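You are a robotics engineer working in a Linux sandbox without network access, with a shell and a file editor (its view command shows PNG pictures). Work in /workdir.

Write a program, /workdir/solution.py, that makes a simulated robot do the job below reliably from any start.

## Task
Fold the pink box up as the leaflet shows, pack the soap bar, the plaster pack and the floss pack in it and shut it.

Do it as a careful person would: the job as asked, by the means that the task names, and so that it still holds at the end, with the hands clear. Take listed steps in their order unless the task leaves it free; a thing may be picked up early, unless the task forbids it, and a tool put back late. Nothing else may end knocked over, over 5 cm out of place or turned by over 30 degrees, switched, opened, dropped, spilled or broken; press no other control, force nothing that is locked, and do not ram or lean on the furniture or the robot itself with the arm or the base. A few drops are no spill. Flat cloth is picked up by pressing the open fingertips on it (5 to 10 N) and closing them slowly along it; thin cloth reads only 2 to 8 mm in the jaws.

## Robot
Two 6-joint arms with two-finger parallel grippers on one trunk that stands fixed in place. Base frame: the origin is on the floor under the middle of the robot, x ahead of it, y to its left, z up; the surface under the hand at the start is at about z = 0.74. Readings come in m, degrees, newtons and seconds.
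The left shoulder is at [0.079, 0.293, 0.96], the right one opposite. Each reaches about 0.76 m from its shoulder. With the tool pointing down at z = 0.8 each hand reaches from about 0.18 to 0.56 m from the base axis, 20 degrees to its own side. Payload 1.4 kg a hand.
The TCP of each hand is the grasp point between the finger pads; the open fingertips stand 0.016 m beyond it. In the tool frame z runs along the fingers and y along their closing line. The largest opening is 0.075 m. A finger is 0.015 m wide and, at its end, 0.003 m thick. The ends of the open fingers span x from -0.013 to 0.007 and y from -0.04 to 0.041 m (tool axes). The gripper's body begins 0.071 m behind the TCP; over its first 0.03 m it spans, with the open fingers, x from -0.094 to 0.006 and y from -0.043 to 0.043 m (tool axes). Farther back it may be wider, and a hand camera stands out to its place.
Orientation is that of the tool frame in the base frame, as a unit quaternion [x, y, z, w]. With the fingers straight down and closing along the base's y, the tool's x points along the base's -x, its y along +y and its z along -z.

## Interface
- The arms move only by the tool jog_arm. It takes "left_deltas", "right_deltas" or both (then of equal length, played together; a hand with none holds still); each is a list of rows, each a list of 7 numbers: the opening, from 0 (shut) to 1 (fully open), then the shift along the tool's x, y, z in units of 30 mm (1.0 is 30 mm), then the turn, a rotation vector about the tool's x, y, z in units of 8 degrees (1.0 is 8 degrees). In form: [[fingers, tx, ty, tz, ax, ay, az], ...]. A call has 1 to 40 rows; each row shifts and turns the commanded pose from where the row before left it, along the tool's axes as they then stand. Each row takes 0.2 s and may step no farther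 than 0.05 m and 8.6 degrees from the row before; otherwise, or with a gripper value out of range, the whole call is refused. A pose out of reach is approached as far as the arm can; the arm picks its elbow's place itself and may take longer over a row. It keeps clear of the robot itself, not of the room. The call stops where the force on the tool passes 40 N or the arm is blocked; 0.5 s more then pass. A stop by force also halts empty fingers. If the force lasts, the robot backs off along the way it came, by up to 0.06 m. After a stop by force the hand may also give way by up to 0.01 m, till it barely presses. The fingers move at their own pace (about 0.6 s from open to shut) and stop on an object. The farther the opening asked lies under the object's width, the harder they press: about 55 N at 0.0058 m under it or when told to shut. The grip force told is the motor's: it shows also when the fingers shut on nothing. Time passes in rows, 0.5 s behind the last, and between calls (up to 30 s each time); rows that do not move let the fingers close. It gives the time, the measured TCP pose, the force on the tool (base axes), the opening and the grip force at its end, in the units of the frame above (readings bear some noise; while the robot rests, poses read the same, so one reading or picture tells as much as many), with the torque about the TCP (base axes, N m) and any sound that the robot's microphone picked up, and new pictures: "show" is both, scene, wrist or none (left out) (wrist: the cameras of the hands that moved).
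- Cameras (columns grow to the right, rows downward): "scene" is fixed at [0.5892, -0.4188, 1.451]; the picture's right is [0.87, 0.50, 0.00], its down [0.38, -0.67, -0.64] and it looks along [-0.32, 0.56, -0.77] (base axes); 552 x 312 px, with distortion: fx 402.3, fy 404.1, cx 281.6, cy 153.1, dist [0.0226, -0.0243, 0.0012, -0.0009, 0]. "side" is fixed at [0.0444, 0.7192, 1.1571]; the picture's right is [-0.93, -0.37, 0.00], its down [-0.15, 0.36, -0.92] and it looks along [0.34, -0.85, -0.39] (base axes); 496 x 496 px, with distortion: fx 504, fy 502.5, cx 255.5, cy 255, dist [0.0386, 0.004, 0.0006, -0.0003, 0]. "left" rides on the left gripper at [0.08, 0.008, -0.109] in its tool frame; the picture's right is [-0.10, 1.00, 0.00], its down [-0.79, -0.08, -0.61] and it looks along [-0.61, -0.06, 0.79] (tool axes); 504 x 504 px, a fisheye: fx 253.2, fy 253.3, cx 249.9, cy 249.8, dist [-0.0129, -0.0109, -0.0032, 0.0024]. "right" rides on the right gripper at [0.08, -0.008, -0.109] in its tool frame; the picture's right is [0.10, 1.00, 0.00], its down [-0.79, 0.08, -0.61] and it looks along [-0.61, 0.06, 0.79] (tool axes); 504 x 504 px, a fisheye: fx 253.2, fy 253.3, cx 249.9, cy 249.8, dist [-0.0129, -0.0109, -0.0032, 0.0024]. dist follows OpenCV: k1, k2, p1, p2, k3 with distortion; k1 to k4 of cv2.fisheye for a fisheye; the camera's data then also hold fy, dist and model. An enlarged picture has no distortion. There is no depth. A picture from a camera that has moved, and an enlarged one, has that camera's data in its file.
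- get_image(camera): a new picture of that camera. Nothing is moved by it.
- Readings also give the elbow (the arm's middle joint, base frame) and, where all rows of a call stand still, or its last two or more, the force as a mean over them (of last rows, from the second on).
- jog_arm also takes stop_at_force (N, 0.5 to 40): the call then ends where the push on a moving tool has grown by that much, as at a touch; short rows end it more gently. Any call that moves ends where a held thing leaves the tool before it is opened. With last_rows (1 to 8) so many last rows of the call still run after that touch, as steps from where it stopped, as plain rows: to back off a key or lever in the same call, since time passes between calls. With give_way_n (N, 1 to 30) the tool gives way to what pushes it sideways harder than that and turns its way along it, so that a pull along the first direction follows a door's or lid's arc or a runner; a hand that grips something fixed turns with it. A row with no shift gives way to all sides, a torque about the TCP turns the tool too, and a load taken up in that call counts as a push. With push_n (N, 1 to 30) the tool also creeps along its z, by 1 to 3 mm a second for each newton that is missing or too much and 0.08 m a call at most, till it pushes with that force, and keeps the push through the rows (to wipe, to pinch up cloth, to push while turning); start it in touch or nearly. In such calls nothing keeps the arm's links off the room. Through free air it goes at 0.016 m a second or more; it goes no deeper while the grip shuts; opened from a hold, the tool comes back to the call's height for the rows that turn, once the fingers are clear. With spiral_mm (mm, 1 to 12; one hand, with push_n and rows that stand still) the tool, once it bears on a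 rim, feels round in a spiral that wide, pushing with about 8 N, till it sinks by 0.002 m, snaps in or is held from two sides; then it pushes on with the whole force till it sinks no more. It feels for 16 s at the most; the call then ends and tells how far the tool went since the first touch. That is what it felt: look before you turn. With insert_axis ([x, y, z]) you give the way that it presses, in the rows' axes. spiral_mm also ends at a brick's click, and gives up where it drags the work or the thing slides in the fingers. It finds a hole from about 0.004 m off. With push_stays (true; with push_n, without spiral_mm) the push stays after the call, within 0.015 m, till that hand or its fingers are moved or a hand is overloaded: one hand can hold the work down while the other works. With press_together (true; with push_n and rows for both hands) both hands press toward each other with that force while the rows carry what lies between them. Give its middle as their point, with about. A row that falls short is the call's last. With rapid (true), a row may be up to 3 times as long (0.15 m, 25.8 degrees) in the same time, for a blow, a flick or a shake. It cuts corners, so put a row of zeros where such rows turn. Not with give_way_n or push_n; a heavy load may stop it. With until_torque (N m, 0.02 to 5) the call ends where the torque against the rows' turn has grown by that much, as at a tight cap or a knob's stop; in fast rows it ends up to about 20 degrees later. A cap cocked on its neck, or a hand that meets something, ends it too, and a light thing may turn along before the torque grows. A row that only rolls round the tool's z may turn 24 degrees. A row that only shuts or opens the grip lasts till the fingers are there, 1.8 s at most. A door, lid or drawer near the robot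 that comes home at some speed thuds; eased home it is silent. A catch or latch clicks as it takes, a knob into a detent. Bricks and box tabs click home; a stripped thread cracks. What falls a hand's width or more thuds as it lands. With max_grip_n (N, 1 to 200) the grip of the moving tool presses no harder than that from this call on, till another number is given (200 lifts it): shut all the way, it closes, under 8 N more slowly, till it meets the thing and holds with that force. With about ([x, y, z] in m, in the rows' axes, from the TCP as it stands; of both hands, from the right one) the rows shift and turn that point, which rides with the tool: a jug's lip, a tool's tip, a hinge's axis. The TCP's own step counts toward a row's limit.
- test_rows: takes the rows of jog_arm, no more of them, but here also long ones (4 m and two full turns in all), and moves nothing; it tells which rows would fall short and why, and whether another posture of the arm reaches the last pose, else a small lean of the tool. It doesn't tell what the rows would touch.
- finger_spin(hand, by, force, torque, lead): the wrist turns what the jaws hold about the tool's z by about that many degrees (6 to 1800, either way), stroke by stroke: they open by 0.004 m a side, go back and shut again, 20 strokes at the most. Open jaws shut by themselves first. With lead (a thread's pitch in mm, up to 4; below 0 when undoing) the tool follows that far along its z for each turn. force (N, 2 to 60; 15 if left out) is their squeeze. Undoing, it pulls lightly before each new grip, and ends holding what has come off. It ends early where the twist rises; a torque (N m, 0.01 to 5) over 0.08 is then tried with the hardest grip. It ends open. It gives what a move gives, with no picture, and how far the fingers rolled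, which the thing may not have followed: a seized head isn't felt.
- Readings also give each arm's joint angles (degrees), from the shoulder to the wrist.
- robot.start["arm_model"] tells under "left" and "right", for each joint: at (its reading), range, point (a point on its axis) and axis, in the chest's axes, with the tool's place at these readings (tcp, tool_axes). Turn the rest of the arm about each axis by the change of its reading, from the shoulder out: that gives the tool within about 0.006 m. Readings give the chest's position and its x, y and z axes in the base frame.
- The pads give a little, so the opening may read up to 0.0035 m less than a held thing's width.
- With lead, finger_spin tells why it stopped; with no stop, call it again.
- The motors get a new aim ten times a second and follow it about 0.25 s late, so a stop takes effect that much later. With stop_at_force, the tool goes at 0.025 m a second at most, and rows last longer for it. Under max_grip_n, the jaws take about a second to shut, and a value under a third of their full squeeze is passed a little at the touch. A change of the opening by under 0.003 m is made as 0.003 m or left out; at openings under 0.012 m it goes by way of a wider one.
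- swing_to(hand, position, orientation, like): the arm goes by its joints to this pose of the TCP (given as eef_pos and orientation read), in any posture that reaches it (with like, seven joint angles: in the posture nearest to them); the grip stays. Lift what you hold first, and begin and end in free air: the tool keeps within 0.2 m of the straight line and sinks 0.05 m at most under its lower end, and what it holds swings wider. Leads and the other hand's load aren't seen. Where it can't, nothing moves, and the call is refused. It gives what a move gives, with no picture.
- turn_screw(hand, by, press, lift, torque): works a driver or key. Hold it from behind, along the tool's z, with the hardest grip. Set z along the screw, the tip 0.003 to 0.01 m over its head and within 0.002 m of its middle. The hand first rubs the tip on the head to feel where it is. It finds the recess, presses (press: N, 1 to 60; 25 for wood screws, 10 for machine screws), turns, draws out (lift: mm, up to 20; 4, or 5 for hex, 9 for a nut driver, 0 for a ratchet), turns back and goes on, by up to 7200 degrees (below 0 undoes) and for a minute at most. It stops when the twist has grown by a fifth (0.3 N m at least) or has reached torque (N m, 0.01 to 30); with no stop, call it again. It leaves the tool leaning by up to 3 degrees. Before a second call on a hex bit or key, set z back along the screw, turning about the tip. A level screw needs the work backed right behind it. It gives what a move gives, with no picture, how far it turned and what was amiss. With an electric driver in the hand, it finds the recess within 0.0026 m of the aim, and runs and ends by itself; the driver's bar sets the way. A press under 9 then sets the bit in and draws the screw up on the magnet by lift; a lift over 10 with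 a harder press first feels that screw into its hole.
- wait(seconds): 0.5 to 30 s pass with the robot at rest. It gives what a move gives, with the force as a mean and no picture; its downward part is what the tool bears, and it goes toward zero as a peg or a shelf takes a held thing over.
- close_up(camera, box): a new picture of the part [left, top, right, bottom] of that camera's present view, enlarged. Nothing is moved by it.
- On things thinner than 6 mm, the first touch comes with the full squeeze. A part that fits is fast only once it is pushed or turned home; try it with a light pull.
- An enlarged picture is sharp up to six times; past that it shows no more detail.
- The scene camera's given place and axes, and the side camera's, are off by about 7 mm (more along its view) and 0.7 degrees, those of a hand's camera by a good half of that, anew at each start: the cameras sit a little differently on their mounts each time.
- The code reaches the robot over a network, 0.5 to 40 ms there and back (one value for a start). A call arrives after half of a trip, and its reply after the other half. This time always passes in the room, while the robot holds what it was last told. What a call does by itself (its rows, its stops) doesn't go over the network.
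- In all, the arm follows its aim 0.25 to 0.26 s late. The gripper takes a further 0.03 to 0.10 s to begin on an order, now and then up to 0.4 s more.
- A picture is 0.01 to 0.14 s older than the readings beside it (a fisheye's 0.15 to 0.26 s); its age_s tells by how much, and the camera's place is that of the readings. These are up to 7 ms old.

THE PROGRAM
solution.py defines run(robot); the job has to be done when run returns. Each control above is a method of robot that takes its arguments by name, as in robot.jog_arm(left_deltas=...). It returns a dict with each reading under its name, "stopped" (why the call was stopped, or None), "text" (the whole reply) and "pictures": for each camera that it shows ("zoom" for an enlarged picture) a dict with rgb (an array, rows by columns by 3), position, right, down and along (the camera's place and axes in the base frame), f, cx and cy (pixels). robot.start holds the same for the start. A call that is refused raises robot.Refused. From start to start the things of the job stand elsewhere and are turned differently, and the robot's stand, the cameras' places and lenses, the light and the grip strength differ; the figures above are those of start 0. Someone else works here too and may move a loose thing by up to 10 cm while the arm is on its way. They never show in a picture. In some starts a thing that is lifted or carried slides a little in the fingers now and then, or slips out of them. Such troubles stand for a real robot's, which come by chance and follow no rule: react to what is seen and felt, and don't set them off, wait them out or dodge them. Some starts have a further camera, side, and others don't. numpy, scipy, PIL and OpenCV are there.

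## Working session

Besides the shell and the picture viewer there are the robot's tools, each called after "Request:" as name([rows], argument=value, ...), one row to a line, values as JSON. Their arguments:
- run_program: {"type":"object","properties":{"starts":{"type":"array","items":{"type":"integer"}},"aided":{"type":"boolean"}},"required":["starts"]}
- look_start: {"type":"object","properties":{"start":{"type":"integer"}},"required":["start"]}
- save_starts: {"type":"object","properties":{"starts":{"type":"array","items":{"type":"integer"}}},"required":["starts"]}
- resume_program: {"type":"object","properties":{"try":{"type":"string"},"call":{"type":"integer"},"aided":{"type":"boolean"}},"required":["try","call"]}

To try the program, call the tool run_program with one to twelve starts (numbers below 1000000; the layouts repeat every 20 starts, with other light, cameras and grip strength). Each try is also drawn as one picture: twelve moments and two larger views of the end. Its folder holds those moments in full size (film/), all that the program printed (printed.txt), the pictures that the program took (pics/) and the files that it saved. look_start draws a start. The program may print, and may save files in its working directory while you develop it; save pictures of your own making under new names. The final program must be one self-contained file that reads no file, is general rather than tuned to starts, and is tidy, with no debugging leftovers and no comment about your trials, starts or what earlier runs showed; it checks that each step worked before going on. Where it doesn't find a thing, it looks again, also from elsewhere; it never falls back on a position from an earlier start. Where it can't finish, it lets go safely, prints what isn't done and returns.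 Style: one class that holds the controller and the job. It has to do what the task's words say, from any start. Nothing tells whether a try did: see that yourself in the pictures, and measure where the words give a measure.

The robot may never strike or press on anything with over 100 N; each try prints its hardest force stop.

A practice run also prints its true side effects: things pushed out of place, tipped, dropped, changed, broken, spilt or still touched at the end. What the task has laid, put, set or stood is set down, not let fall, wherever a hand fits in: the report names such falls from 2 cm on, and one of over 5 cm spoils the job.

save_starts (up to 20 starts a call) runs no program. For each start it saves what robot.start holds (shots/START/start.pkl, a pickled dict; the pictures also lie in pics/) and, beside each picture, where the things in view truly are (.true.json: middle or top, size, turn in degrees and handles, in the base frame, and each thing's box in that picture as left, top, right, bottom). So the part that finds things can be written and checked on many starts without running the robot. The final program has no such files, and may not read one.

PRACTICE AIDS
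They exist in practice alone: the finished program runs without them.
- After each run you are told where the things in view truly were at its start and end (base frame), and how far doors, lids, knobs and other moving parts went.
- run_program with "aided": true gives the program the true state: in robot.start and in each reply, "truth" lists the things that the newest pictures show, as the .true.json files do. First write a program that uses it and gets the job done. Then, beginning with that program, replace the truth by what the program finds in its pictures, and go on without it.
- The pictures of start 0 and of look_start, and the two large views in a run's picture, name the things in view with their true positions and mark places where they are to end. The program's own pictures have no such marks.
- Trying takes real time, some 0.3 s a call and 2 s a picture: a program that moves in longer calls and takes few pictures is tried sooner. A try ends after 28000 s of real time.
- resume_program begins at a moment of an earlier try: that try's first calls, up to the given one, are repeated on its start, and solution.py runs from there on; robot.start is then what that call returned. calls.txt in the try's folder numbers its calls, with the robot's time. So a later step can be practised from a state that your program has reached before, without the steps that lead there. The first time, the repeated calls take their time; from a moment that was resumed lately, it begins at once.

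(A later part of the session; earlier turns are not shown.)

```bash
cd /workdir; sed -n 322,399p src/00_head.py; sed -n 1,30p src/10_arm.py
```

```text
    total = red + green + blue + 0.1
    pink = ((red - green) / total > 0.055) & ((red - green) / total < 0.3) & (blue > 0.9 * green) & (total > 0.4)
    like, ground = pink, total > 1.5
    if name in GOODS:
        like = {"soap bar": (green - blue) / total > 0.14,
                "plaster pack": (red - np.maximum(green, blue)) / total > 0.22,
                "floss pack": (blue > red) & (blue > 1.08) | ((blue - red) / total > 0.03) & (blue > 0.7)}[name]
        like = cv2.morphologyEx((like & (total > 0.3)).astype(np.uint8), cv2.MORPH_CLOSE, disc(5 * MM / step))
        for blob in cv2.findContours(like, cv2.RETR_EXTERNAL, cv2.CHAIN_APPROX_SIMPLE)[0]:
            if max(cv2.minAreaRect(blob)[1]) * step < 0.11:
                cv2.fillConvexPoly(like, cv2.convexHull(blob), 1)
        ground = pink | ground & (np.abs(red - blue) / total < 0.12)
    return np.dstack([np.where(like, 1, -1.0 * (total > 1.5)), np.where(like, -1, ground)]).astype(np.float32)


def match(name, views, faces_at, middle, yaws, span, radius, step):
    """How well a thing's shadow fits its colour, for each yaw and each shift from the middle by up to span.

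    Each view that shows the thing wholly adds about 1 there.
    """
    cells = round(radius / step)
    scores = np.zeros((len(yaws),) + (2 * round(span / step) + 1,) * 2, np.float32)
    for view in views:
        layers = likeness(name, overhead(view, middle, cells + round(span / step), step), step)
        for score, yaw in zip(scores, yaws):
            inside = shadow(view, faces_at(yaw), middle, cells, step)
            ring = cv2.dilate(inside, disc(9 * MM / step)) - inside
            pattern = np.dstack([part / max(part.sum(), 1) / 2 for part in (inside, ring)])
            score += cv2.matchTemplate(layers, pattern.astype(np.float32), cv2.TM_CCORR)
    return scores


def best_match(scores, middle, yaws, step):
    """The best place (x, y, yaw) of a match, and its score."""
    turned, row, column = np.unravel_index(scores.argmax(), scores.shape)
    return np.r_[middle[:2] + (np.array([row, column]) - scores.shape[1] // 2) * step, yaws[turned]], float(scores.max())


def block_faces(name, place, table):
    """The faces that show a thing's colour: of the white floss pack only the top does."""
    length, width, height = np.multiply(GOODS[name], MM)
    ring = np.array([(1, 1, 0), (-1, 1, 0), (-1, -1, 0), (1, -1, 0)]) * (length / 2, width / 2, 0)
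    low = carry(frame([*place[:2], table], exp_turn(UP * place[2])), ring)
    high = low + height * UP
    sides = [np.array([low[i - 1], low[i], high[i], high[i - 1]]) for i in range(4)]
    return [high] + sides * (name != "floss pack")


def box_faces(shape):
    return [carry(pose, np.c_[outline(name), np.zeros(len(outline(name)))]) for name, pose in panel_poses(shape)[0].items()]


def misfit(view, shape):
    """Shares of the box's picture in which card shows beside a box of this shape, and in which the table shows through it."""
    red, green, blue = np.moveaxis(cv2.GaussianBlur(view.picture["rgb"].astype(np.float32), (0, 0), 1), -1, 0)
    pinkness = (red - green) / (red + green + 20)
    pink = (pinkness > 0.07) & (pinkness < 0.35) & (blue > 0.85 * green)
    pale = (pinkness < 0.04) & (green > 0.6 * np.percentile(green, 90))
    inside = np.zeros(pink.shape, np.uint8)
    for name, pose in panel_poses(shape)[0].items():
        cv2.fillPoly(inside, [np.round(project(view.picture, view.camera, carry(pose, RIMS[name][0]))).astype(np.int32)], 1)
    blobs = cv2.connectedComponents(cv2.morphologyEx(pink.astype(np.uint8), cv2.MORPH_OPEN, disc(2)))[1]
    card = np.isin(blobs, blobs[inside > 0]) & (blobs > 0)
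    slack = disc(3 * MM * view.picture["f"] / np.linalg.norm(view.camera[:3, 3] - shape[:3]) + 1)
    return np.array([(card & (cv2.dilate(inside, slack) == 0)).sum(), (pale & (cv2.erode(inside, slack) > 0)).sum()]) / max(inside.sum(), 1)


def panel_grid(name):
    corners = outline(name)
    spans = [np.linspace(low, high, 2 + round((high - low) / 0.012)) for low, high in zip(corners.min(0), corners.max(0))]
    grid = np.array(list(product(*spans, [0.0])))
    return grid[on_panel(name, grid, 0.1 * MM)]


RIMS = {name: rim_samples(name) for name in PANELS}
GRIDS = {name: np.vstack([panel_grid(name), RIMS[name][0]]) for name in PANELS}


class BoxPacker:
    """Controller for the two arms, estimator of the box and of the arms' errors, and the job itself."""

    def __init__(self, robot):
        self.robot = robot
        self.reading = robot.start
        self.model = robot.start["arm_model"]
        self.chest = frame(robot.start["chest position"], np.array(robot.start["chest axes"]).T)
        self.command = {hand: self.read_pose(hand) for hand in HANDS}
        self.opening = {hand: OPENING for hand in HANDS}
        self.joints = {hand: self.read_joints(hand) for hand in HANDS}
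        self.slack = {hand: np.zeros(6) for hand in HANDS}
        self.mount = {hand: np.linalg.inv(self.read_pose(hand)) @ given_camera(robot.start["pictures"][hand])
                      for hand in HANDS}
        self.adrift, self.clicks = set(), 0
        self.goods, self.packed, self.carried = {}, {}, None
        self.table_edge, self.row_end = None, None
        self.state = np.zeros(STATES)
        spread = np.zeros(STATES)
        spread[BOX] = 0.01, 0.01, 0.003, 0.03
        for hand in HANDS:
            for kind, values in ARM_PRIOR.items():
                spread[ARM[hand][kind]] = values
        for place in FIXED.values():
            spread[place] = [0.006] * 3 + [0.01] * 3
        self.covariance = np.diag(spread ** 2)

    # ---------------------------------------------------------------- kinematics

    def read_pose(self, hand):
```

```bash
cd /workdir; cat src/20_see.py src/25_find.py
```

```text
    # ---------------------------------------------------------------- estimation

    def absorb(self, derivative, miss, noise):
        """Kalman update with measurements that miss their prediction by this much."""
        spread = derivative @ self.covariance @ derivative.T + np.diag(np.square(noise) * np.ones(len(miss)))
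        gain = np.linalg.solve(spread, derivative @ self.covariance).T
        self.state += gain @ miss
        self.covariance -= gain @ spread @ gain.T

    def expect(self, name, degrees, doubt):
        """Forget what was known of a crease, and take it to stand within doubt of these degrees."""
        place = FOLD[name]
        self.state[place] = np.radians(degrees)
        self.covariance[place], self.covariance[:, place] = 0, 0
        self.covariance[place, place] = np.radians(doubt) ** 2

    def unsettle(self, shift, degrees):
        """Allow for the box having been moved by about that much."""
        self.covariance[BOX, BOX] += np.diag([shift * MM, shift * MM, 0, np.radians(degrees)]) ** 2

    def angle(self, name):
        return np.degrees(self.state[FOLD[name]])

    def camera(self, name, picture):
        """A camera's true pose, and the derivative of its shift and turn by the state."""
        if name in FIXED:
            given, error = given_camera(picture), self.state[FIXED[name]]
            derivative = np.zeros((6, STATES))
            derivative[:, FIXED[name]] = np.eye(6)
            return frame(given[:3, 3] + error[:3], exp_turn(error[3:]) @ given[:3, :3]), derivative
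        mount = self.mount[name] @ nudge(self.state[ARM[name]["mount"]])
        tool, derivative = self.true_tool(name, self.joints[name], about=mount[:3, 3])
        pose = tool @ mount
        derivative[:, ARM[name]["mount"]] = np.kron(np.eye(2), pose[:3, :3])
        return pose, derivative

    def find_fingertips(self, hand, picture):
        """Learn how the hand's camera sits on its mount from where it shows the open fingertips."""
        bright = picture["rgb"].max(-1).astype(np.float32)
        along, across = np.arange(-26, 16, 0.25), np.arange(-18, 18, 0.25)
        place = ARM[hand]["mount"]
        for side in (-1, 1):
            tip = np.array([4.5 * MM, side * (self.reading[hand + "_width"] / 2 + 1.2 * MM), 16.5 * MM])
            mount = self.mount[hand] @ nudge(self.state[place])
            pixel = project(picture, mount, tip)
            ahead = unit(pixel - project(picture, mount, tip + np.array([0, side, -10]) * MM))
            aside = np.array([-ahead[1], ahead[0]])
            patch = sample(bright, pixel + along[:, None, None] * ahead + across[None, :, None] * aside)
            dark, light = np.percentile(patch, [4, 70])
            labels = cv2.connectedComponents((patch < (dark + light) / 2).astype(np.uint8))[1]
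            if light < 1.6 * dark or not labels[0].any():
                continue
            finger = labels == np.bincount(labels[0][labels[0] > 0]).argmax()
            end = np.nonzero(finger.any(1))[0].max()
            near_end = finger[max(end - 12, 0):end - 4]
            if end < 20 or end > len(along) - 4 or near_end.sum(1).max() > 40:
                continue
            seen = pixel + along[end] * ahead + (near_end * across).sum() / near_end.sum() * aside
            derivative = np.zeros((2, STATES))
            derivative[:, place] = np.array([project(picture, mount @ nudge(1e-4 * e), tip) - pixel for e in np.eye(6)]).T / 1e-4
            self.absorb(derivative, seen - pixel, 0.5)

    def visible_rims(self, shape, camera):
        """Sample points on the rims of the panels' faces that the camera sees."""
        poses, _ = panel_poses(shape)
        eye = camera[:3, 3]
        parts = []
        for index, (name, (points, normals, joined)) in enumerate(RIMS.items()):
            facing = np.sign(carry(np.linalg.inv(poses[name]), eye)[2])
            keep = joined == ""
            parts.append((np.full(keep.sum(), index), points[keep] + facing * CARD / 2 * UP, normals[keep]))
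        owner, points, normals = (np.concatenate(column) for column in zip(*parts))
        stack = np.array(list(poses.values()))[owner]
        room = np.einsum("nij,nj->ni", stack[:, :3, :3], points) + stack[:, :3, 3]
        seen = np.ones(len(owner), bool)
        for index, name in enumerate(PANELS):
            back = np.linalg.inv(poses[name])
            local, origin = carry(back, room), carry(back, eye)
            behind = (local[:, 2] * np.sign(origin[2]) < -CARD) & (owner != index)
            share = local[:, 2] / (local[:, 2] - origin[2] + 1e-12)
            seen &= ~(behind & on_panel(name, local + share[:, None] * (origin - local), 1.5 * MM))
        return owner[seen], points[seen], normals[seen]

    @staticmethod
    def rim_pixels(picture, camera, shape, owner, points):
        """Pixels of panel points and their derivative by the camera's pose and the box's shape."""
        poses, axes = panel_poses(shape)
        stack = np.array(list(poses.values()))[owner]
        room = np.einsum("nij,nj->ni", stack[:, :3, :3], points) + stack[:, :3, 3]
        pixels = project(picture, camera, room)
        by_point = np.stack([project(picture, camera, room + 1e-5 * e) - pixels for e in np.eye(3)], -1) / 1e-5
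        motion = np.zeros((len(room), 3, 6 + SHAPE))
        motion[:, :, :3], motion[:, :, 6:9] = -np.eye(3), np.eye(3)
        for k, e in enumerate(np.eye(3)):
            motion[:, :, 3 + k] = -np.cross(e, room - camera[:3, 3])
        motion[:, :, 9] = np.cross(UP, room - shape[:3])
        for index, name in enumerate(PANELS):
            rows = owner == index
            while name != "base":
                motion[rows, :, 6 + FOLD[name]] = np.cross(axes[name][1], room[rows] - axes[name][0])
                name = PANELS[name][0]
        return pixels, by_point @ motion

    @staticmethod
    def match_rims(layers, pixels, normals, reach):
        """Offset along each normal of the step from pink card to something else; nan where none shows."""
        offsets = np.arange(-reach - 4, reach + 4.01, 0.5)
        pinkness, light, redness = (sample(layer, pixels[:, None] + normals[:, None] * offsets[:, None]) for layer in layers)
        fits = (pinkness[:, :-16] > 0.07) & (pinkness[:, 16:] < 0.05) & (light[:, 16:] > 0.65 * light[:, :-16])
        step = np.nan_to_num(np.where(fits, redness[:, 6:-10] - redness[:, 10:-6], 0))
        rows, best = np.arange(len(step)), step.argmax(1)
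        inside = np.clip(best, 1, step.shape[1] - 2)
        a, b, c = (step[rows, inside + k] for k in (-1, 0, 1))
        fine = np.clip(0.5 * (a - c) / np.minimum(a - 2 * b + c, -1e-6), -0.5, 0.5)
        return np.where((b > 8) & (best == inside), offsets[8:-8][inside] + 0.5 * fine, np.nan)

    def fit_picture(self, name, picture):
        """Fit the box's outline to a picture and update the state."""
        rgb = cv2.GaussianBlur(picture["rgb"].astype(np.float32), (0, 0), 0.7)
        redness = rgb[..., 0] - rgb[..., 1]
        layers = redness / (rgb[..., 0] + rgb[..., 1] + 20), rgb.mean(-1), redness
        start, derivative = self.camera(name, picture)
        link = np.vstack([derivative, np.eye(SHAPE, STATES)])
        prior = link @ self.covariance @ link.T + np.diag([0.0003 ** 2] * 3 + [0.001 ** 2] * 3 + [1e-10] * SHAPE)
        firmness = np.linalg.inv(prior)
        change = np.zeros(6 + SHAPE)

        def shifted():
            return frame(start[:3, 3] + change[:3], exp_turn(change[3:6]) @ start[:3, :3]), self.state[:SHAPE] + change[6:]

        for reach in (30, 20, 12, 6, 4, 3):
            camera, shape = shifted()
            owner, points, outward = self.visible_rims(shape, camera)
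            pixels, _ = self.rim_pixels(picture, camera, shape, owner, points)
            along = self.rim_pixels(picture, camera, shape, owner, points + MM * np.cross(UP, outward))[0] - pixels
            out = self.rim_pixels(picture, camera, shape, owner, points + MM * outward)[0] - pixels
            normals = np.c_[along[:, 1], -along[:, 0]] / (np.linalg.norm(along, axis=1)[:, None] + 1e-9)
            normals *= np.sign((normals * out).sum(1))[:, None]
            found = self.match_rims(layers, pixels, normals, reach)
            good = np.isfinite(found)
            if good.sum() < 20:
                return
            owner, points, normals, targets = owner[good], points[good], normals[good], (pixels + found[:, None] * normals)[good]
            for _ in range(4):
                pixels, slope = self.rim_pixels(picture, *shifted(), owner, points)
                miss, slope = ((targets - pixels) * normals).sum(1), np.einsum("ni,nij->nj", normals, slope)
                width = max(0.7, reach / 5)
                weight = 1 / (1 + (miss / width) ** 2) / (1.5 * width) ** 2
                evidence = slope.T @ (slope * weight[:, None])
                change += np.linalg.solve(evidence + firmness, slope.T @ (weight * miss) - firmness @ change)
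        gain = self.covariance @ link.T @ firmness
        self.state += gain @ change
        self.covariance -= gain @ (prior - np.linalg.inv(evidence + firmness)) @ gain.T
        self.covariance = (self.covariance + self.covariance.T) / 2

    def view(self, name):
        """A picture taken at rest, and the true pose of its camera."""
        self.wait(0.5)
        return self.placed(name, self.robot.get_image(camera=name)["pictures"][name])

    def placed(self, name, picture):
        return View(picture, self.camera(name, picture)[0])

    def fit_view(self, name, view):
        """Fit the box to a view. Returns the misfit that is left."""
        self.fit_picture(name, view.picture)
        return misfit(self.placed(name, view.picture), self.state).sum()

    def look(self, hand, view=None):
        """Learn from a hand's camera how the box stands. Fails if it has been moved, so that the step begins anew."""
        view = view or self.view(hand)
        before = self.state.copy(), self.covariance.copy()
        miss = self.fit_view(hand, view)
        if miss > 0.04:
            fitted, self.state, self.covariance = (self.state, self.covariance), before[0].copy(), before[1].copy()
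            self.search_box([view])
            if self.fit_view(hand, view) > 0.6 * miss:
                self.state, self.covariance = fitted if miss < 0.25 else before
            if miss >= 0.25 or np.linalg.norm(self.state[:2] - before[0][:2]) > 20 * MM:
                raise Failed("the box is not where it was")
        return self.placed(hand, view.picture)

    def inspect(self, hand, name, degrees):
        """Look whether a crease stands at about these degrees or has sprung back, and measure it."""
        view = self.view(hand)

        def cost(share):
            self.expect(name, share * degrees, 8)
            return misfit(view, self.state).sum() - 0.012 * share

        self.expect(name, min((1, 0.6, 0.3, 0), key=cost) * degrees, 8)
        self.unsettle(2, 1)
        self.look(hand, view)

    # ---------------------------------------------------------------- finding things

    def match_box(self, views, middle, yaws, span):
        def faces_at(yaw):
            shape = self.state[:SHAPE].copy()
            shape[BOX] = *middle, yaw
            return box_faces(shape)

        return match("box", views, faces_at, middle, yaws, span, 0.4, 4 * MM)

    def search_blank(self, views):
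        """Place (x, y, yaw) of the flat blank anywhere before the robot, and its score."""
        middle, yaws = np.array([0.38, 0, TABLE]), np.radians(np.arange(-90, 270, 4))
        return best_match(self.match_box(views, middle, yaws, 0.32), middle, yaws, 4 * MM)

    def search_box(self, views):
        """Take the box to stand at the place near its last one that fits the views best."""
        for span, turns in ((0.12, np.arange(-36, 37, 6)), (0.03, np.arange(-6, 7, 3))):
            middle, yaws = self.state[:3].copy(), self.state[3] + np.radians(turns)
            self.state[[0, 1, 3]] = best_match(self.match_box(views, middle, yaws, span), middle, yaws, 4 * MM)[0]
        self.unsettle(8, 4)

    def search_good(self, name, views, near=None, span=0.12):
        """Place (x, y, yaw) of a thing to pack, anywhere or near a place, and its score."""
        height = self.state[2] + GOODS[name][2] * MM * (1 if name == "floss pack" else 0.5)
        place, span = (np.array([0.5, 0, 0]), 0.45) if near is None else (near, span)
        for step, turns in ((3 * MM, np.arange(-90, 90, 10)), (2 * MM, np.arange(-12, 13, 4)), (MM, np.arange(-4, 5))):
            middle, yaws = np.r_[place[:2], height], place[2] + np.radians(turns)
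            scores = match(name, views, lambda yaw: block_faces(name, (*middle[:2], yaw), self.state[2]), middle, yaws, span, 0.07, step)
            (place, score), span = best_match(scores, middle, yaws, step), 0.03 if step > 2 * MM else 0.01
        return place, score

    def find_blank(self):
        """Find the flat blank in all cameras' pictures, and take the side on which its lid lies."""
        self.state[2], self.state[HANDED] = TABLE, 1
        for hand in HANDS:
            self.park(hand)
        place, score = self.search_blank([self.view(name) for name in ("scene", *HANDS)])
        if score < 0.8:
            raise Failed("the flat pink box is not in sight")
        self.state[[0, 1, 3]], self.state[HANDED] = place, np.sign(np.cos(place[2]))

    def find_box(self):
        """Find the box again, with the hands parked."""
        views = {name: self.view(name) for name in ("scene", *HANDS)}
        self.search_box(views.values())
        for name, view in views.items():
            self.fit_picture(name, view.picture)

    def look_down(self, hand, x, y):
        """A view of the table around a place from above."""
        pose = self.leaning(hand, frame([x - 0.1, y, self.state[2] + 0.24], stance(0, 10)))
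        self.travel(hand, Aim(pose, OPENING, ()), 200)
        return self.look(hand)

    def find_goods(self, names):
        """Look the table over with both hands' cameras for these things."""
        for x, spots in ((0.48, (0.22, 0.02)), (0.56, (0.32, 0.12)), (0.4, (0.32, 0.1))):
            views = []
            for hand, side in zip(HANDS, (1, -1)):
                views += [self.look_down(hand, x, side * y) for y in spots]
                self.park(hand, 200)
            found = {name: self.search_good(name, views) for name in names}
            self.goods.update({name: place for name, (place, score) in found.items() if score > 1.3})
            names = [name for name, (_, score) in found.items() if score <= 1.3]
            if not names:
                return
        raise Failed(f"the {names[0]} is not in sight")

    def find_table_edge(self):
        """The table's near edge is the last dark line across the picture before the box."""
        picture = self.view("scene").picture
        self.fit_picture("scene", picture)
        middle, cells, step = np.array([0.3, 0, self.state[2]]), 200, 2 * MM
        rgb = balanced(overhead(self.placed("scene", picture), middle, cells, step))
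        pale, light = np.abs(rgb - 1).max(-1) < 0.15, rgb.mean(-1)
        drop = pale[4:-2] & pale[6:] & (light[:-6] < 0.85 * light[4:-2]) & (light[:-6] > 0)
        places = middle[0] + (np.arange(len(drop)) - cells) * step
        lines = places[(drop.sum(1) > 50) & (places < self.state[0] - 0.08)]
        self.table_edge = lines.max() if len(lines) else self.state[0] - 0.13

    def survey(self):
        self.find_table_edge()
        self.find_goods(list(GOODS))
        self.row_end = max(self.top_of(name)[:, 0].max() for name in GOODS)

    # ---------------------------------------------------------------- making room

    def top_of(self, name, place=None):
        """Points on the top of a thing to pack, where it lies or at another place."""
        x, y, yaw = self.goods[name] if place is None else place
        shares = np.linspace(-0.5, 0.5, 5)
        points = np.array(list(product(shares, shares, [1]))) * GOODS[name] * MM
        return carry(frame([x, y, self.state[2]], exp_turn(UP * yaw)), points)

    def obstacles(self, but):
        """Points on the robot's plate, on the box and on the things to pack, but for one."""
        poses = panel_poses(self.state)[0]
        return np.vstack([ROBOT_PLATE] + [carry(poses[name], GRIDS[name]) for name in PANELS if name != "base"]
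                         + [self.top_of(name, place) for name, place in {**self.goods, **self.packed}.items() if name != but])

    @staticmethod
    def leeway(aim, points):
        """How far (mm) the points stay from the hand."""
        local, half = carry(np.linalg.inv(aim.pose), points) / MM, aim.width / 2
        blocks = [(-18, 7, half + 5, -1, 16), (-33, 7, half + 8, -18, -1), (-48, 7, half + 14, -30, -18), (-62, 7, half + 19, -42, -30),
                  (-94, 7, max(half + 24, 43), -86, -42), (-75, -13, 31, -190, -86), (-15, 104, 21, -135, -103)]
        return min(outside(local, (x0, -y, z0), (x1, y, z1)) for x0, x1, y, z0, z1 in blocks)

    def over_good(self, place, yaw, lean, height, width, force=None):
        """Aim that puts the fingertips at a height over a place on the table."""
        axes, point = stance(np.degrees(yaw), lean), np.r_[place[:2], self.state[2] + height * MM]
        return Aim(frame(point - axes @ TIP * MM, axes), width, () if force is None else [(force, point)])

    def foot(self, hand):
        return self.forward(hand, self.joints[hand])[1][0][:2]

    def hands_for(self, place):
        return sorted(HANDS, key=lambda hand: np.linalg.norm(place[:2] - self.foot(hand)))

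    def go_over(self, hand, aim):
        """Bring one hand over the things to pack, with the other out of the way."""
        height = 200 if self.angle("back wall") > 10 else 120
        self.park(HANDS[hand == "left"], height)
        self.travel(hand, aim, height)

    def sight(self, hand, name):
        """Look at a thing from close by. Returns whether it lies where it was thought to."""
        known = self.goods[name]
        place, score = self.search_good(name, [self.view(hand)], known)
        if score < 0.65:
            self.park(hand, 200)
            self.find_goods([name])
            return False
        place[2] = known[2] + (place[2] - known[2] + np.pi / 2) % np.pi - np.pi / 2
        self.goods[name] = place
        return np.linalg.norm(place[:2] - known[:2]) < 12 * MM and abs(place[2] - known[2]) < 0.2

    def drag_path(self, hand, name, target):
        """Aims that slide a thing to the target with two fingertips on its top."""
        start, obstacles = self.goods[name], self.obstacles(name)
        way, out = target - start, start[:2] - self.foot(hand)
        push = 2.5 * np.r_[way[:2], 0] / max(np.linalg.norm(way[:2]), 0.03)

        def step(share, aside):
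            yaw = np.arctan2(out[1], out[0]) + aside + (share - 0.2) * way[2]
            for lean in range(20, 48, 3):
                aim = self.over_good(start + share * way, yaw, lean, GOODS[name][2], GOODS[name][1] - 14, push * (share > 0) - 7 * UP)
                if self.within_reach(hand, [aim, drawn_back(aim, -10)]):
                    return aim if min(self.leeway(drawn_back(aim, 0, up), obstacles) for up in (0, 50, 100)) > 4 else None
            return None

        for aside in np.radians([0, 20, -20, 40, -40, 60, -60]):
            path = [step(share, aside) for share in np.linspace(0, 1, 6)]
            if None not in path:
                return path
        raise Failed(f"the {name} is out of reach")

    def drag(self, name, target):
        """Slide a thing to the target (x, y, yaw); it is left alone if it is found to lie elsewhere than was thought."""
        hand = self.hands_for(self.goods[name])[0]
        self.go_over(hand, drawn_back(self.drag_path(hand, name, target)[0], 35, 25)._replace(width=OPENING))
        if self.sight(hand, name):
            path = self.drag_path(hand, name, target)
            self.move(hand, [drawn_back(path[0], 0, 10)], 15)
            self.settle(hand, drawn_back(path[0], 0, 10), 1.5 * MM)
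            self.move(hand, [drawn_back(path[0], 0)] + path, 8)
            self.goods[name] = np.r_[carry(self.tool(hand), TIP * MM)[:2], target[2]]
            self.ease(hand, 12)
            self.move(hand, [drawn_back(Aim(self.tool(hand), OPENING, ()), 30, 20)])
            self.sight(hand, name)
        return hand

    def standing_at(self, site):
        """The box's x, y and yaw in the room for a site, whose y counts toward the lid and whose yaw brings the lid nearer."""
        x, y, yaw = site
        return np.array([x, y, yaw] if self.state[HANDED] > 0 else [x, -y, np.pi - yaw])

    def room_at(self, place, stage, points):
        """How far (mm) the points are from the box's footprint at a place, and how much too near the robot it is."""
        box = box_frame([place[0], place[1], 0, place[2], self.state[HANDED]])
        local = carry(np.linalg.inv(box), points)[:, :2] / MM
        short = max(max(least, self.table_edge) - carry(box, np.r_[point, 0] * MM)[0] for point, least in stage.outposts)
        return min(outside(local, *corners) for corners in stage.footprint), max(short / MM, 0)

    def spare(self, name):
        """How far a thing can go back toward the end of the row."""
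        spare = self.row_end - self.top_of(name)[:, 0].max()
        return spare if spare > 15 * MM else 0

    def make_room(self, name, side):
        """Slide the box by a side (0: flat) to where a stage of the work has room, and first push back what lies in the way."""
        stage = STAGES[name]
        lined_up = np.vstack([self.top_of(good) + self.spare(good) * X for good in self.goods] + [np.full((1, 3), 9.0)])

        def cost(place):
            room, short = self.room_at(place, stage, lined_up)
            miss = place - self.standing_at((stage.x, stage.y, 0))
            miss[2] = (miss[2] + np.pi) % (2 * np.pi) - np.pi
            return np.square([*(miss / (0.02, 0.025, 0.09)), max(14 - room, 0) / 4, short / 2]).sum()

        sites = product(stage.x + np.arange(-0.05, 0.061, 0.005), stage.y + np.arange(-0.03, 0.031, 0.015), np.radians(np.arange(-8, 11, 2)))
        best = min(map(self.standing_at, sites), key=cost)
        for good in list(self.goods):
            for _ in range(3):
                room = self.room_at(best, stage, self.top_of(good))[0]
                if room < 8 and self.spare(good):
                    self.park(self.drag(good, self.goods[good] + min(self.spare(good), (25 - room) * MM) * X))
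        for _ in range(2):
            if cost(self.state[[0, 1, 3]]) > cost(best) + 3:
                self.park(self.shift_box(side, best) if side else self.drag_blank(best))

    # ---------------------------------------------------------------- folding
```

```bash
cd /workdir; cat src/30_fold.py
```

```text
    # ---------------------------------------------------------------- folding

    def calibrate(self):
        """Show the blank to each hand's camera from the postures in which the hand will work."""
        views = [((20, 30, 105), 40, 15), ((0, 60, 55), 90, 25), ((-50, -20, 55), 90, 20), ((60, 0, 55), 80, 30), ((0, 40, 65), 0, 10)]
        for end in (1, -1):
            self.park(self.hand_at(end))
        for end in (1, -1):
            hand = self.hand_at(end)
            for number, ((x, y, z), yaw, lean) in enumerate(views):
                aims = [self.aim((x + out, end * y, z), stance(-end * yaw, lean), OPENING) for out in range(0, 100, 10)]
                aim = next((aim for aim in aims if self.leeway(aim, ROBOT_PLATE) > 20), aims[-1])
                self.travel(hand, aim._replace(pose=self.leaning(hand, aim.pose)), 60)
                picture = self.view(hand).picture
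                if number < 3:
                    self.find_fingertips(hand, picture)
                self.look(hand, self.placed(hand, picture))
            self.park(hand)

    def press_on(self, hand, x, y, axes, force=21):
        """Hold the card down on the table with the shut fingers."""
        point = np.array([x, y, 3])
        for share in (1, 0.75):
            self.travel(hand, self.aim(point - 55 * axes[:, 2], axes))
            self.look(hand)
            self.move(hand, [self.aim(point - 12 * axes[:, 2], axes)], 20)
            if self.move(hand, [self.aim(point, axes), self.aim(point, axes, force=-share * force * UP)], 10):
                return
        raise Failed(f"the {hand} hand cannot hold the card down")

    def pinch_lean(self, hand, name, edge, yaw, width=62, least=0):
        """The least lean with which the hand can pinch up this edge; None if there is none."""
        outward = crease_of(name)[1]
        outer, inside = round(outward @ turn(UP, yaw) @ Y), edge + (4 - width) * outward + 3 * UP
        for lean in range(least, 35, 5):
            aims = [self.aim(inside, stance(yaw, lean, outer * roll), width, -outer) for roll in (-3, 36)]
            if self.within_reach(hand, aims):
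                return lean
        return None

    def pinch_lift(self, hand, name, edge, yaw, width, least_lean):
        """Pinch a lying panel's edge against a fingertip pressed on the card, and roll the hand to lift it."""
        outward = crease_of(name)[1]
        outer, beyond = round(outward @ turn(UP, yaw) @ Y), edge + 4 * outward
        inside, lean = beyond - width * outward + 3 * UP, self.pinch_lean(hand, name, edge, yaw, width, least_lean)
        if lean is None:
            raise Failed(f"the {name} is out of reach")
        level = stance(yaw, lean, -outer * 2.8)
        self.travel(hand, self.aim(beyond + 14 * UP, level, width, outer))
        self.look(hand)
        poised = self.aim(beyond + 7 * UP, level, width, outer)
        self.move(hand, [poised])
        self.settle(hand, poised)
        down = 0.15 * X * (outward[0] < 0) - UP
        if self.move(hand, [self.aim(beyond, level, width, outer, -3 * UP), self.aim(inside, level, width, -outer, 20 * down, -6 * UP)], 6):
            width = self.jaws(hand, 2, 17)
            inside = np.r_[self.fingertip(hand, -outer)[:2], 3]
            rolled = [self.aim(inside, stance(yaw, lean, outer * roll), width, -outer, 24 * down, 4 * UP) for roll in (10, 18, 26, 34)]
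            if hand not in self.adrift and self.move(hand, [aim._replace(width=2) for aim in rolled], 10):
                self.wait(1)
                self.move(hand, [self.aim(inside + 2 * UP, stance(yaw, lean, outer * 34), width, -outer)._replace(width=2)])
        self.jaws(hand, width + 4)
        self.ease(hand, 40)

    def folded(self, name, point):
        """Where a point of the flat blank now is in the box frame."""
        return carry(np.linalg.inv(box_frame(self.state)) @ panel_poses(self.state)[0][name], np.multiply(point, MM)) / MM

    def start_fold(self, hand, names, edge, yaw, width, least_lean=0):
        """Pinch up the lying panels, of which the last bears the edge, until the edge stays off the table."""
        outer = round(crease_of(names[-1])[1] @ turn(UP, yaw) @ Y)
        for _ in range(5):
            if self.folded(names[-1], edge)[2] <= 11:
                self.pinch_lift(hand, names[-1], edge, yaw, width, least_lean)
                for name in names:
                    self.expect(name, self.angle(name) + 8 / len(names), 10 / len(names))
                self.unsettle(3, 1)
                self.travel(hand, self.aim(edge + 55 * UP, stance(yaw, 22), OPENING, outer), 50)
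                self.look(hand)
        if self.folded(names[-1], edge)[2] <= 11:
            raise Failed(f"the {names[-1]} does not come off the table")

    def overfold(self, hand, name):
        """Push a started panel over past upright with the pad of the outer finger, so that its crease sets."""
        fold = FOLDS[name]
        edge = np.array(fold.edge)
        point, outward = crease_of(name)
        length = (edge - point) @ outward
        hinge = edge - length * outward
        outer, axes = round(outward @ turn(UP, fold.yaw) @ Y), stance(fold.yaw, fold.lean)

        def place(angle):
            c, s = polar(angle)
            if angle <= 90:
                return hinge + (1.5 + length * c) * outward + max(length * s - 9, 3) * UP
            return hinge + ((length - 9) * c + 1.5 * s) * outward + (1.5 + (length - 9) * s - 1.5 * c) * UP

        def pad(angle, clear=0.0, push=0.0):
            c, s = polar(angle)
            preload = np.clip((70 - angle) / 30, 0, 1)
            force = push * (c * UP - s * outward - preload * (c * outward + s * UP))
            return self.aim(place(angle) + clear * outward, axes, length + 14, outer, force)

        self.travel(hand, pad(self.angle(name), 9))
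        self.look(hand)
        self.move(hand, [pad(angle, 0, 4) for angle in np.linspace(self.angle(name), 70, 4)], 6)
        push = 4.0
        for angle in np.r_[np.arange(80, fold.top, 10), fold.top, fold.top]:
            self.move(hand, [pad(angle, 0, push)], 8)
            c, s = polar(angle)
            lag = (place(angle) - self.fingertip(hand, outer)) @ (c * UP - s * outward)
            push = np.clip(push + 0.12 * lag, 2, 12)
        self.wait(4)
        self.move(hand, [pad(angle) for angle in np.linspace(fold.top, fold.rest, 4)] + [pad(fold.rest, 16)], 8)
        self.expect(name, fold.rest, 6)

    def crease(self, name):
        """Fold a side, a wing or the flap up from the table, while the other hand holds the card down."""
        fold = FOLDS[name]
        pusher, holder = self.hand_at(fold.end), self.hand_at(-fold.end)
        for _ in range(2):
            if self.angle(name) < fold.least:
                self.park(holder)
                self.start_fold(pusher, [name], np.array(fold.edge), fold.yaw, fold.width)
                self.press_on(holder, *fold.hold, stance(*fold.axes))
                self.overfold(pusher, name)
                self.ease(holder, 0, 50)
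                self.inspect(pusher, name, fold.rest)
                self.park(holder)
        if self.angle(name) < fold.least - 8:
            raise Failed(f"the {name} does not stay up")

    def on_side(self, side, along, height):
        """The point of a side wall's plane at this height."""
        c, s = polar(self.angle(SIDE[side] + " side"))
        return np.array([side * (86.5 + (height - 1.5) * c / s), along, height])

    def grip_wall(self, hand, point, axes, force=25, width=36):
        """Take a standing wall between the fingers."""
        self.travel(hand, self.aim(point - 40 * axes[:, 2], axes, width))
        self.look(hand)
        self.move(hand, [self.aim(point, axes, width)], 15)
        self.settle(hand, self.aim(point, axes, width), 1.5 * MM)
        if self.jaws(hand, 0, force) < 0.8:
            raise Failed("the wall is not between the fingers")

    def side_grip(self, side, end, along, lean, height):
        """The point and the tool axes with which the hand at that end grips a side."""
        return self.on_side(side, end * along, height), stance(-end * 90, lean, -end * side * (88 - self.angle(SIDE[side] + " side")))

    def hold_upright(self, hand, side, along, axes, force=15):
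        """Grip a side so that it stands square, and press the box onto the table by it."""
        point = np.array([side * 86.5, along, 20])
        self.grip_wall(hand, point, axes, 40, 52)
        self.move(hand, [self.aim(point, axes, force=-force * UP)], 8)

    def let_go(self, hand, width=36, back=45):
        """Stop pressing, open the fingers and draw them back along their length."""
        self.ease(hand)
        self.jaws(hand, width)
        self.ease(hand, 0, back)

    def sliding(self, place, aim):
        """The aim, carried along with the box on its way to a place (x, y, yaw)."""
        start = box_frame(self.state)
        change = place - self.state[[0, 1, 3]]
        change[2] = (change[2] + np.pi) % (2 * np.pi) - np.pi
        path = []
        for share in np.linspace(0, 1, 7):
            x, y, yaw = self.state[[0, 1, 3]] + share * change
            motion = box_frame([x, y, self.state[2], yaw, self.state[HANDED]]) @ np.linalg.inv(start)
            path.append(Aim(motion @ aim.pose, aim.width, [(force, carry(motion, point)) for force, point in aim.pushes]))
        return path

    def shift_box(self, side, place):
        """Slide the box to a place by a side that stands."""
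        for lean, end in product((10, 20, 30), (-1, 1)):
            hand, (point, axes) = self.hand_at(end), self.side_grip(side, end, 10, lean, 29)
            if self.within_reach(hand, self.sliding(place, self.aim(point - 45 * axes[:, 2], axes))[::3]):
                break
        self.park(self.hand_at(-end))
        self.grip_wall(hand, point, axes)
        self.move(hand, self.sliding(place, self.aim(point + 2 * UP, axes)), 12)
        self.state[[0, 1, 3]] = place
        self.move(hand, [self.aim(point, axes)])
        self.unsettle(4, 2)
        self.let_go(hand)
        self.look(hand)
        return hand

    def drag_blank(self, place):
        """Slide the flat blank to a place with two fingertips on its base."""
        hand, point, axes = self.hands_for(self.state)[0], np.array([0, 0, 3]), stance(0, 24)
        pull = 4 * box_frame(self.state)[:3, :3].T @ unit([*(place[:2] - self.state[:2]), 0])
        self.travel(hand, self.aim(point + 15 * UP, axes, 70))
        self.move(hand, [self.aim(point, axes, 70, force=-12 * UP)], 6)
        self.move(hand, self.sliding(place, self.aim(point, axes, 70, force=pull - 12 * UP)), 10)
        self.state[[0, 1, 3]] = *carry(self.tool(hand), TIP * MM)[:2], place[2]
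        self.unsettle(6, 5)
        self.ease(hand, 90)
        self.look(hand)
        return hand

    def fold_sides(self):
        """Begin with the side that is within reach; the box is then slid by it to where the other is."""
        def first_side():
            return max((1, -1), key=lambda side: (self.angle(SIDE[side] + " side") > 10, side * (0.36 - self.state[0])))

        name = SIDE[first_side()] + " side"
        if self.angle(name) < 10 and self.pinch_lean(self.hand_at(-1), name, np.array(FOLDS[name].edge), 90) is None:
            self.make_room("blank", 0)
        first = first_side()
        self.crease(SIDE[first] + " side")
        self.make_room(SIDE[-first] + " side", first)
        self.crease(SIDE[-first] + " side")

    def fold_ear(self, side, end):
        """Sweep an ear inward past square with the shut fingers, while the other hand holds its wall."""
        name = f"{SIDE[side]} {END[end]} ear"
        sweeper, holder = self.hand_at(end), self.hand_at(-end)
        hinge, axes = self.on_side(side, end * 78.3, 27), stance(-end * 90, 33)

        def tip(angle, clear, push=0.0):
            c, s = polar(angle)
            along, ahead = np.array([-side * s, end * c, 0]), np.array([-side * c, -end * s, 0])
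            return self.aim(hinge + 38 * along - clear * ahead, axes, force=push * ahead)

        self.travel(sweeper, tip(self.angle(name), 22), 80)
        self.grip_wall(holder, *self.side_grip(side, -end, 52, 34, 24))
        self.move(sweeper, [tip(angle, 6, 1.5) for angle in np.r_[np.arange(self.angle(name), 145, 20), 152]], 8)
        self.wait(3)
        self.move(sweeper, [tip(135, 8), tip(110, 12)], 10)
        self.ease(sweeper, 55)
        self.let_go(holder)
        self.inspect(sweeper, name, 85)

    def fold_ears(self):
        self.make_room("front", 1)
        for side, end in product((1, -1), (1, -1)):
            name = f"{SIDE[side]} {END[end]} ear"
            if self.angle(name) < 70:
                self.fold_ear(side, end)
            if self.angle(name) < 70:
                raise Failed(f"the {name} does not stay in")

    def at_front(self, finger, x, row):
        y, z, lean, roll, width, ahead, up = row
        return self.aim((x, y, z), stance(0, lean, roll), width, finger, ahead * Y + up * UP)

    def trace(self, hand, finger, x, path):
        """Lead a fingertip through a table of places in a plane across the front wall."""
        rows = [[np.interp(place, range(len(path)), column) for column in np.transpose(path)] for place in np.arange(0, len(path) - 0.9, 0.5)]
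        self.follow(hand, [self.at_front(finger, x, row) for row in rows])

    def hook_inner_wall(self, hand, x=-18):
        """Get under the inner wall's edge and push it over, leaning on the edge so that the front wall stays low."""
        edge = self.folded("inner wall", (x, -184.2, 0))[1]
        scoop = stance(0, 0, 40)
        start = self.aim((x, edge - 10, 5), scoop)
        self.travel(hand, start, 70)
        self.settle(hand, start)
        self.move(hand, [self.aim((x, edge - 8, 2), scoop, force=-UP), self.aim((x, edge + 11, 3), scoop, force=Y)], 6)
        self.trace(hand, 1, x, HOOK)
        self.wait(2)
        self.move(hand, [self.aim((x, y, z), stance(0, 0, -15)) for y, z in ((-125, 66), (-155, 70), (-165, 100))], 10)

    def roll_front(self, hand, x=-58):
        """Keep the front wall up with one finger, and press the inner wall over the ears with the other."""
        y, z, _, roll = RAISE[0][:4]
        self.move(hand, [self.aim((x, y - 20, z + up), stance(0, 0, roll), OPENING, -1) for up in (70, 5)])
        self.trace(hand, -1, x, RAISE)
        self.move(hand, [self.at_front(-1, x, row) for row in PRESS], 6)
        for ahead, down in ((0, 16), (-2, 19), (1, 22), (-4, 24), (2, 25), (-5, 26), (2, 26), (-5, 26)):
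            height = self.fingertip(hand, 1)[2]
            if height < 29 or not self.move(hand, [self.at_front(-1, x, (-83, height - 4, 0, 6, 39, ahead, -down))], 6):
                break
        if self.fingertip(hand, 1)[2] > 42:
            raise Failed("the inner wall does not go down over the ears")
        self.trace(hand, -1, x, SQUEEZE)

    def lock_front(self, hand, x=-60):
        """Squeeze the rolled wall square and bear on its ridge with the palm until both tabs click home."""
        def bear(force, width):
            pose = self.aim((x, -83, 23), stance(0, -27), width, -1).pose
            aim = Aim(pose, width, [(-force * UP, carry(pose, [-0.09, 0, -0.065]))])
            return self.insist(hand, aim)

        self.clicks = 0
        for width in (9.3, 9.1, 9.5, 8.7, 9.2, 9.8, 8.3, 9.3):
            self.jaws(hand, 15)
            if not bear(10, 15) or self.fingertip(hand)[2] > 42:
                break
            self.jaws(hand, width)
            for force in (24, 29):
                if self.clicks < 2 and bear(force, width) and self.reading[hand + "_grip_force"] < 30:
                    self.wait(2)
            bear(10, width)
            if self.clicks >= 2:
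                break
        self.jaws(hand, 18)
        self.let_go(hand, 40, 60)
        if self.clicks < 2:
            raise Failed("the inner wall's tabs do not click into the base")
        for name, degrees in (("front wall", 89.5), ("wall top", 81), ("inner wall", 98.5), ("far side", 88.8), ("near side", 88.8),
                              ("far front ear", 89.6), ("near front ear", 89.6)):
            self.expect(name, degrees, 0.7)
        self.unsettle(4, 3)
        self.look(hand)

    def fold_front(self):
        roller, holder = self.hand_at(-1), self.hand_at(1)
        self.make_room("front", 1)
        self.start_fold(roller, ["wall top", "inner wall"], np.array([0, -184.2, 0]), 0, 69, 20)
        self.hold_upright(holder, -1, 45, stance(-90, 34, -4.5), 20)
        self.hook_inner_wall(roller)
        self.roll_front(roller)
        self.let_go(holder)
        self.lock_front(roller)
```

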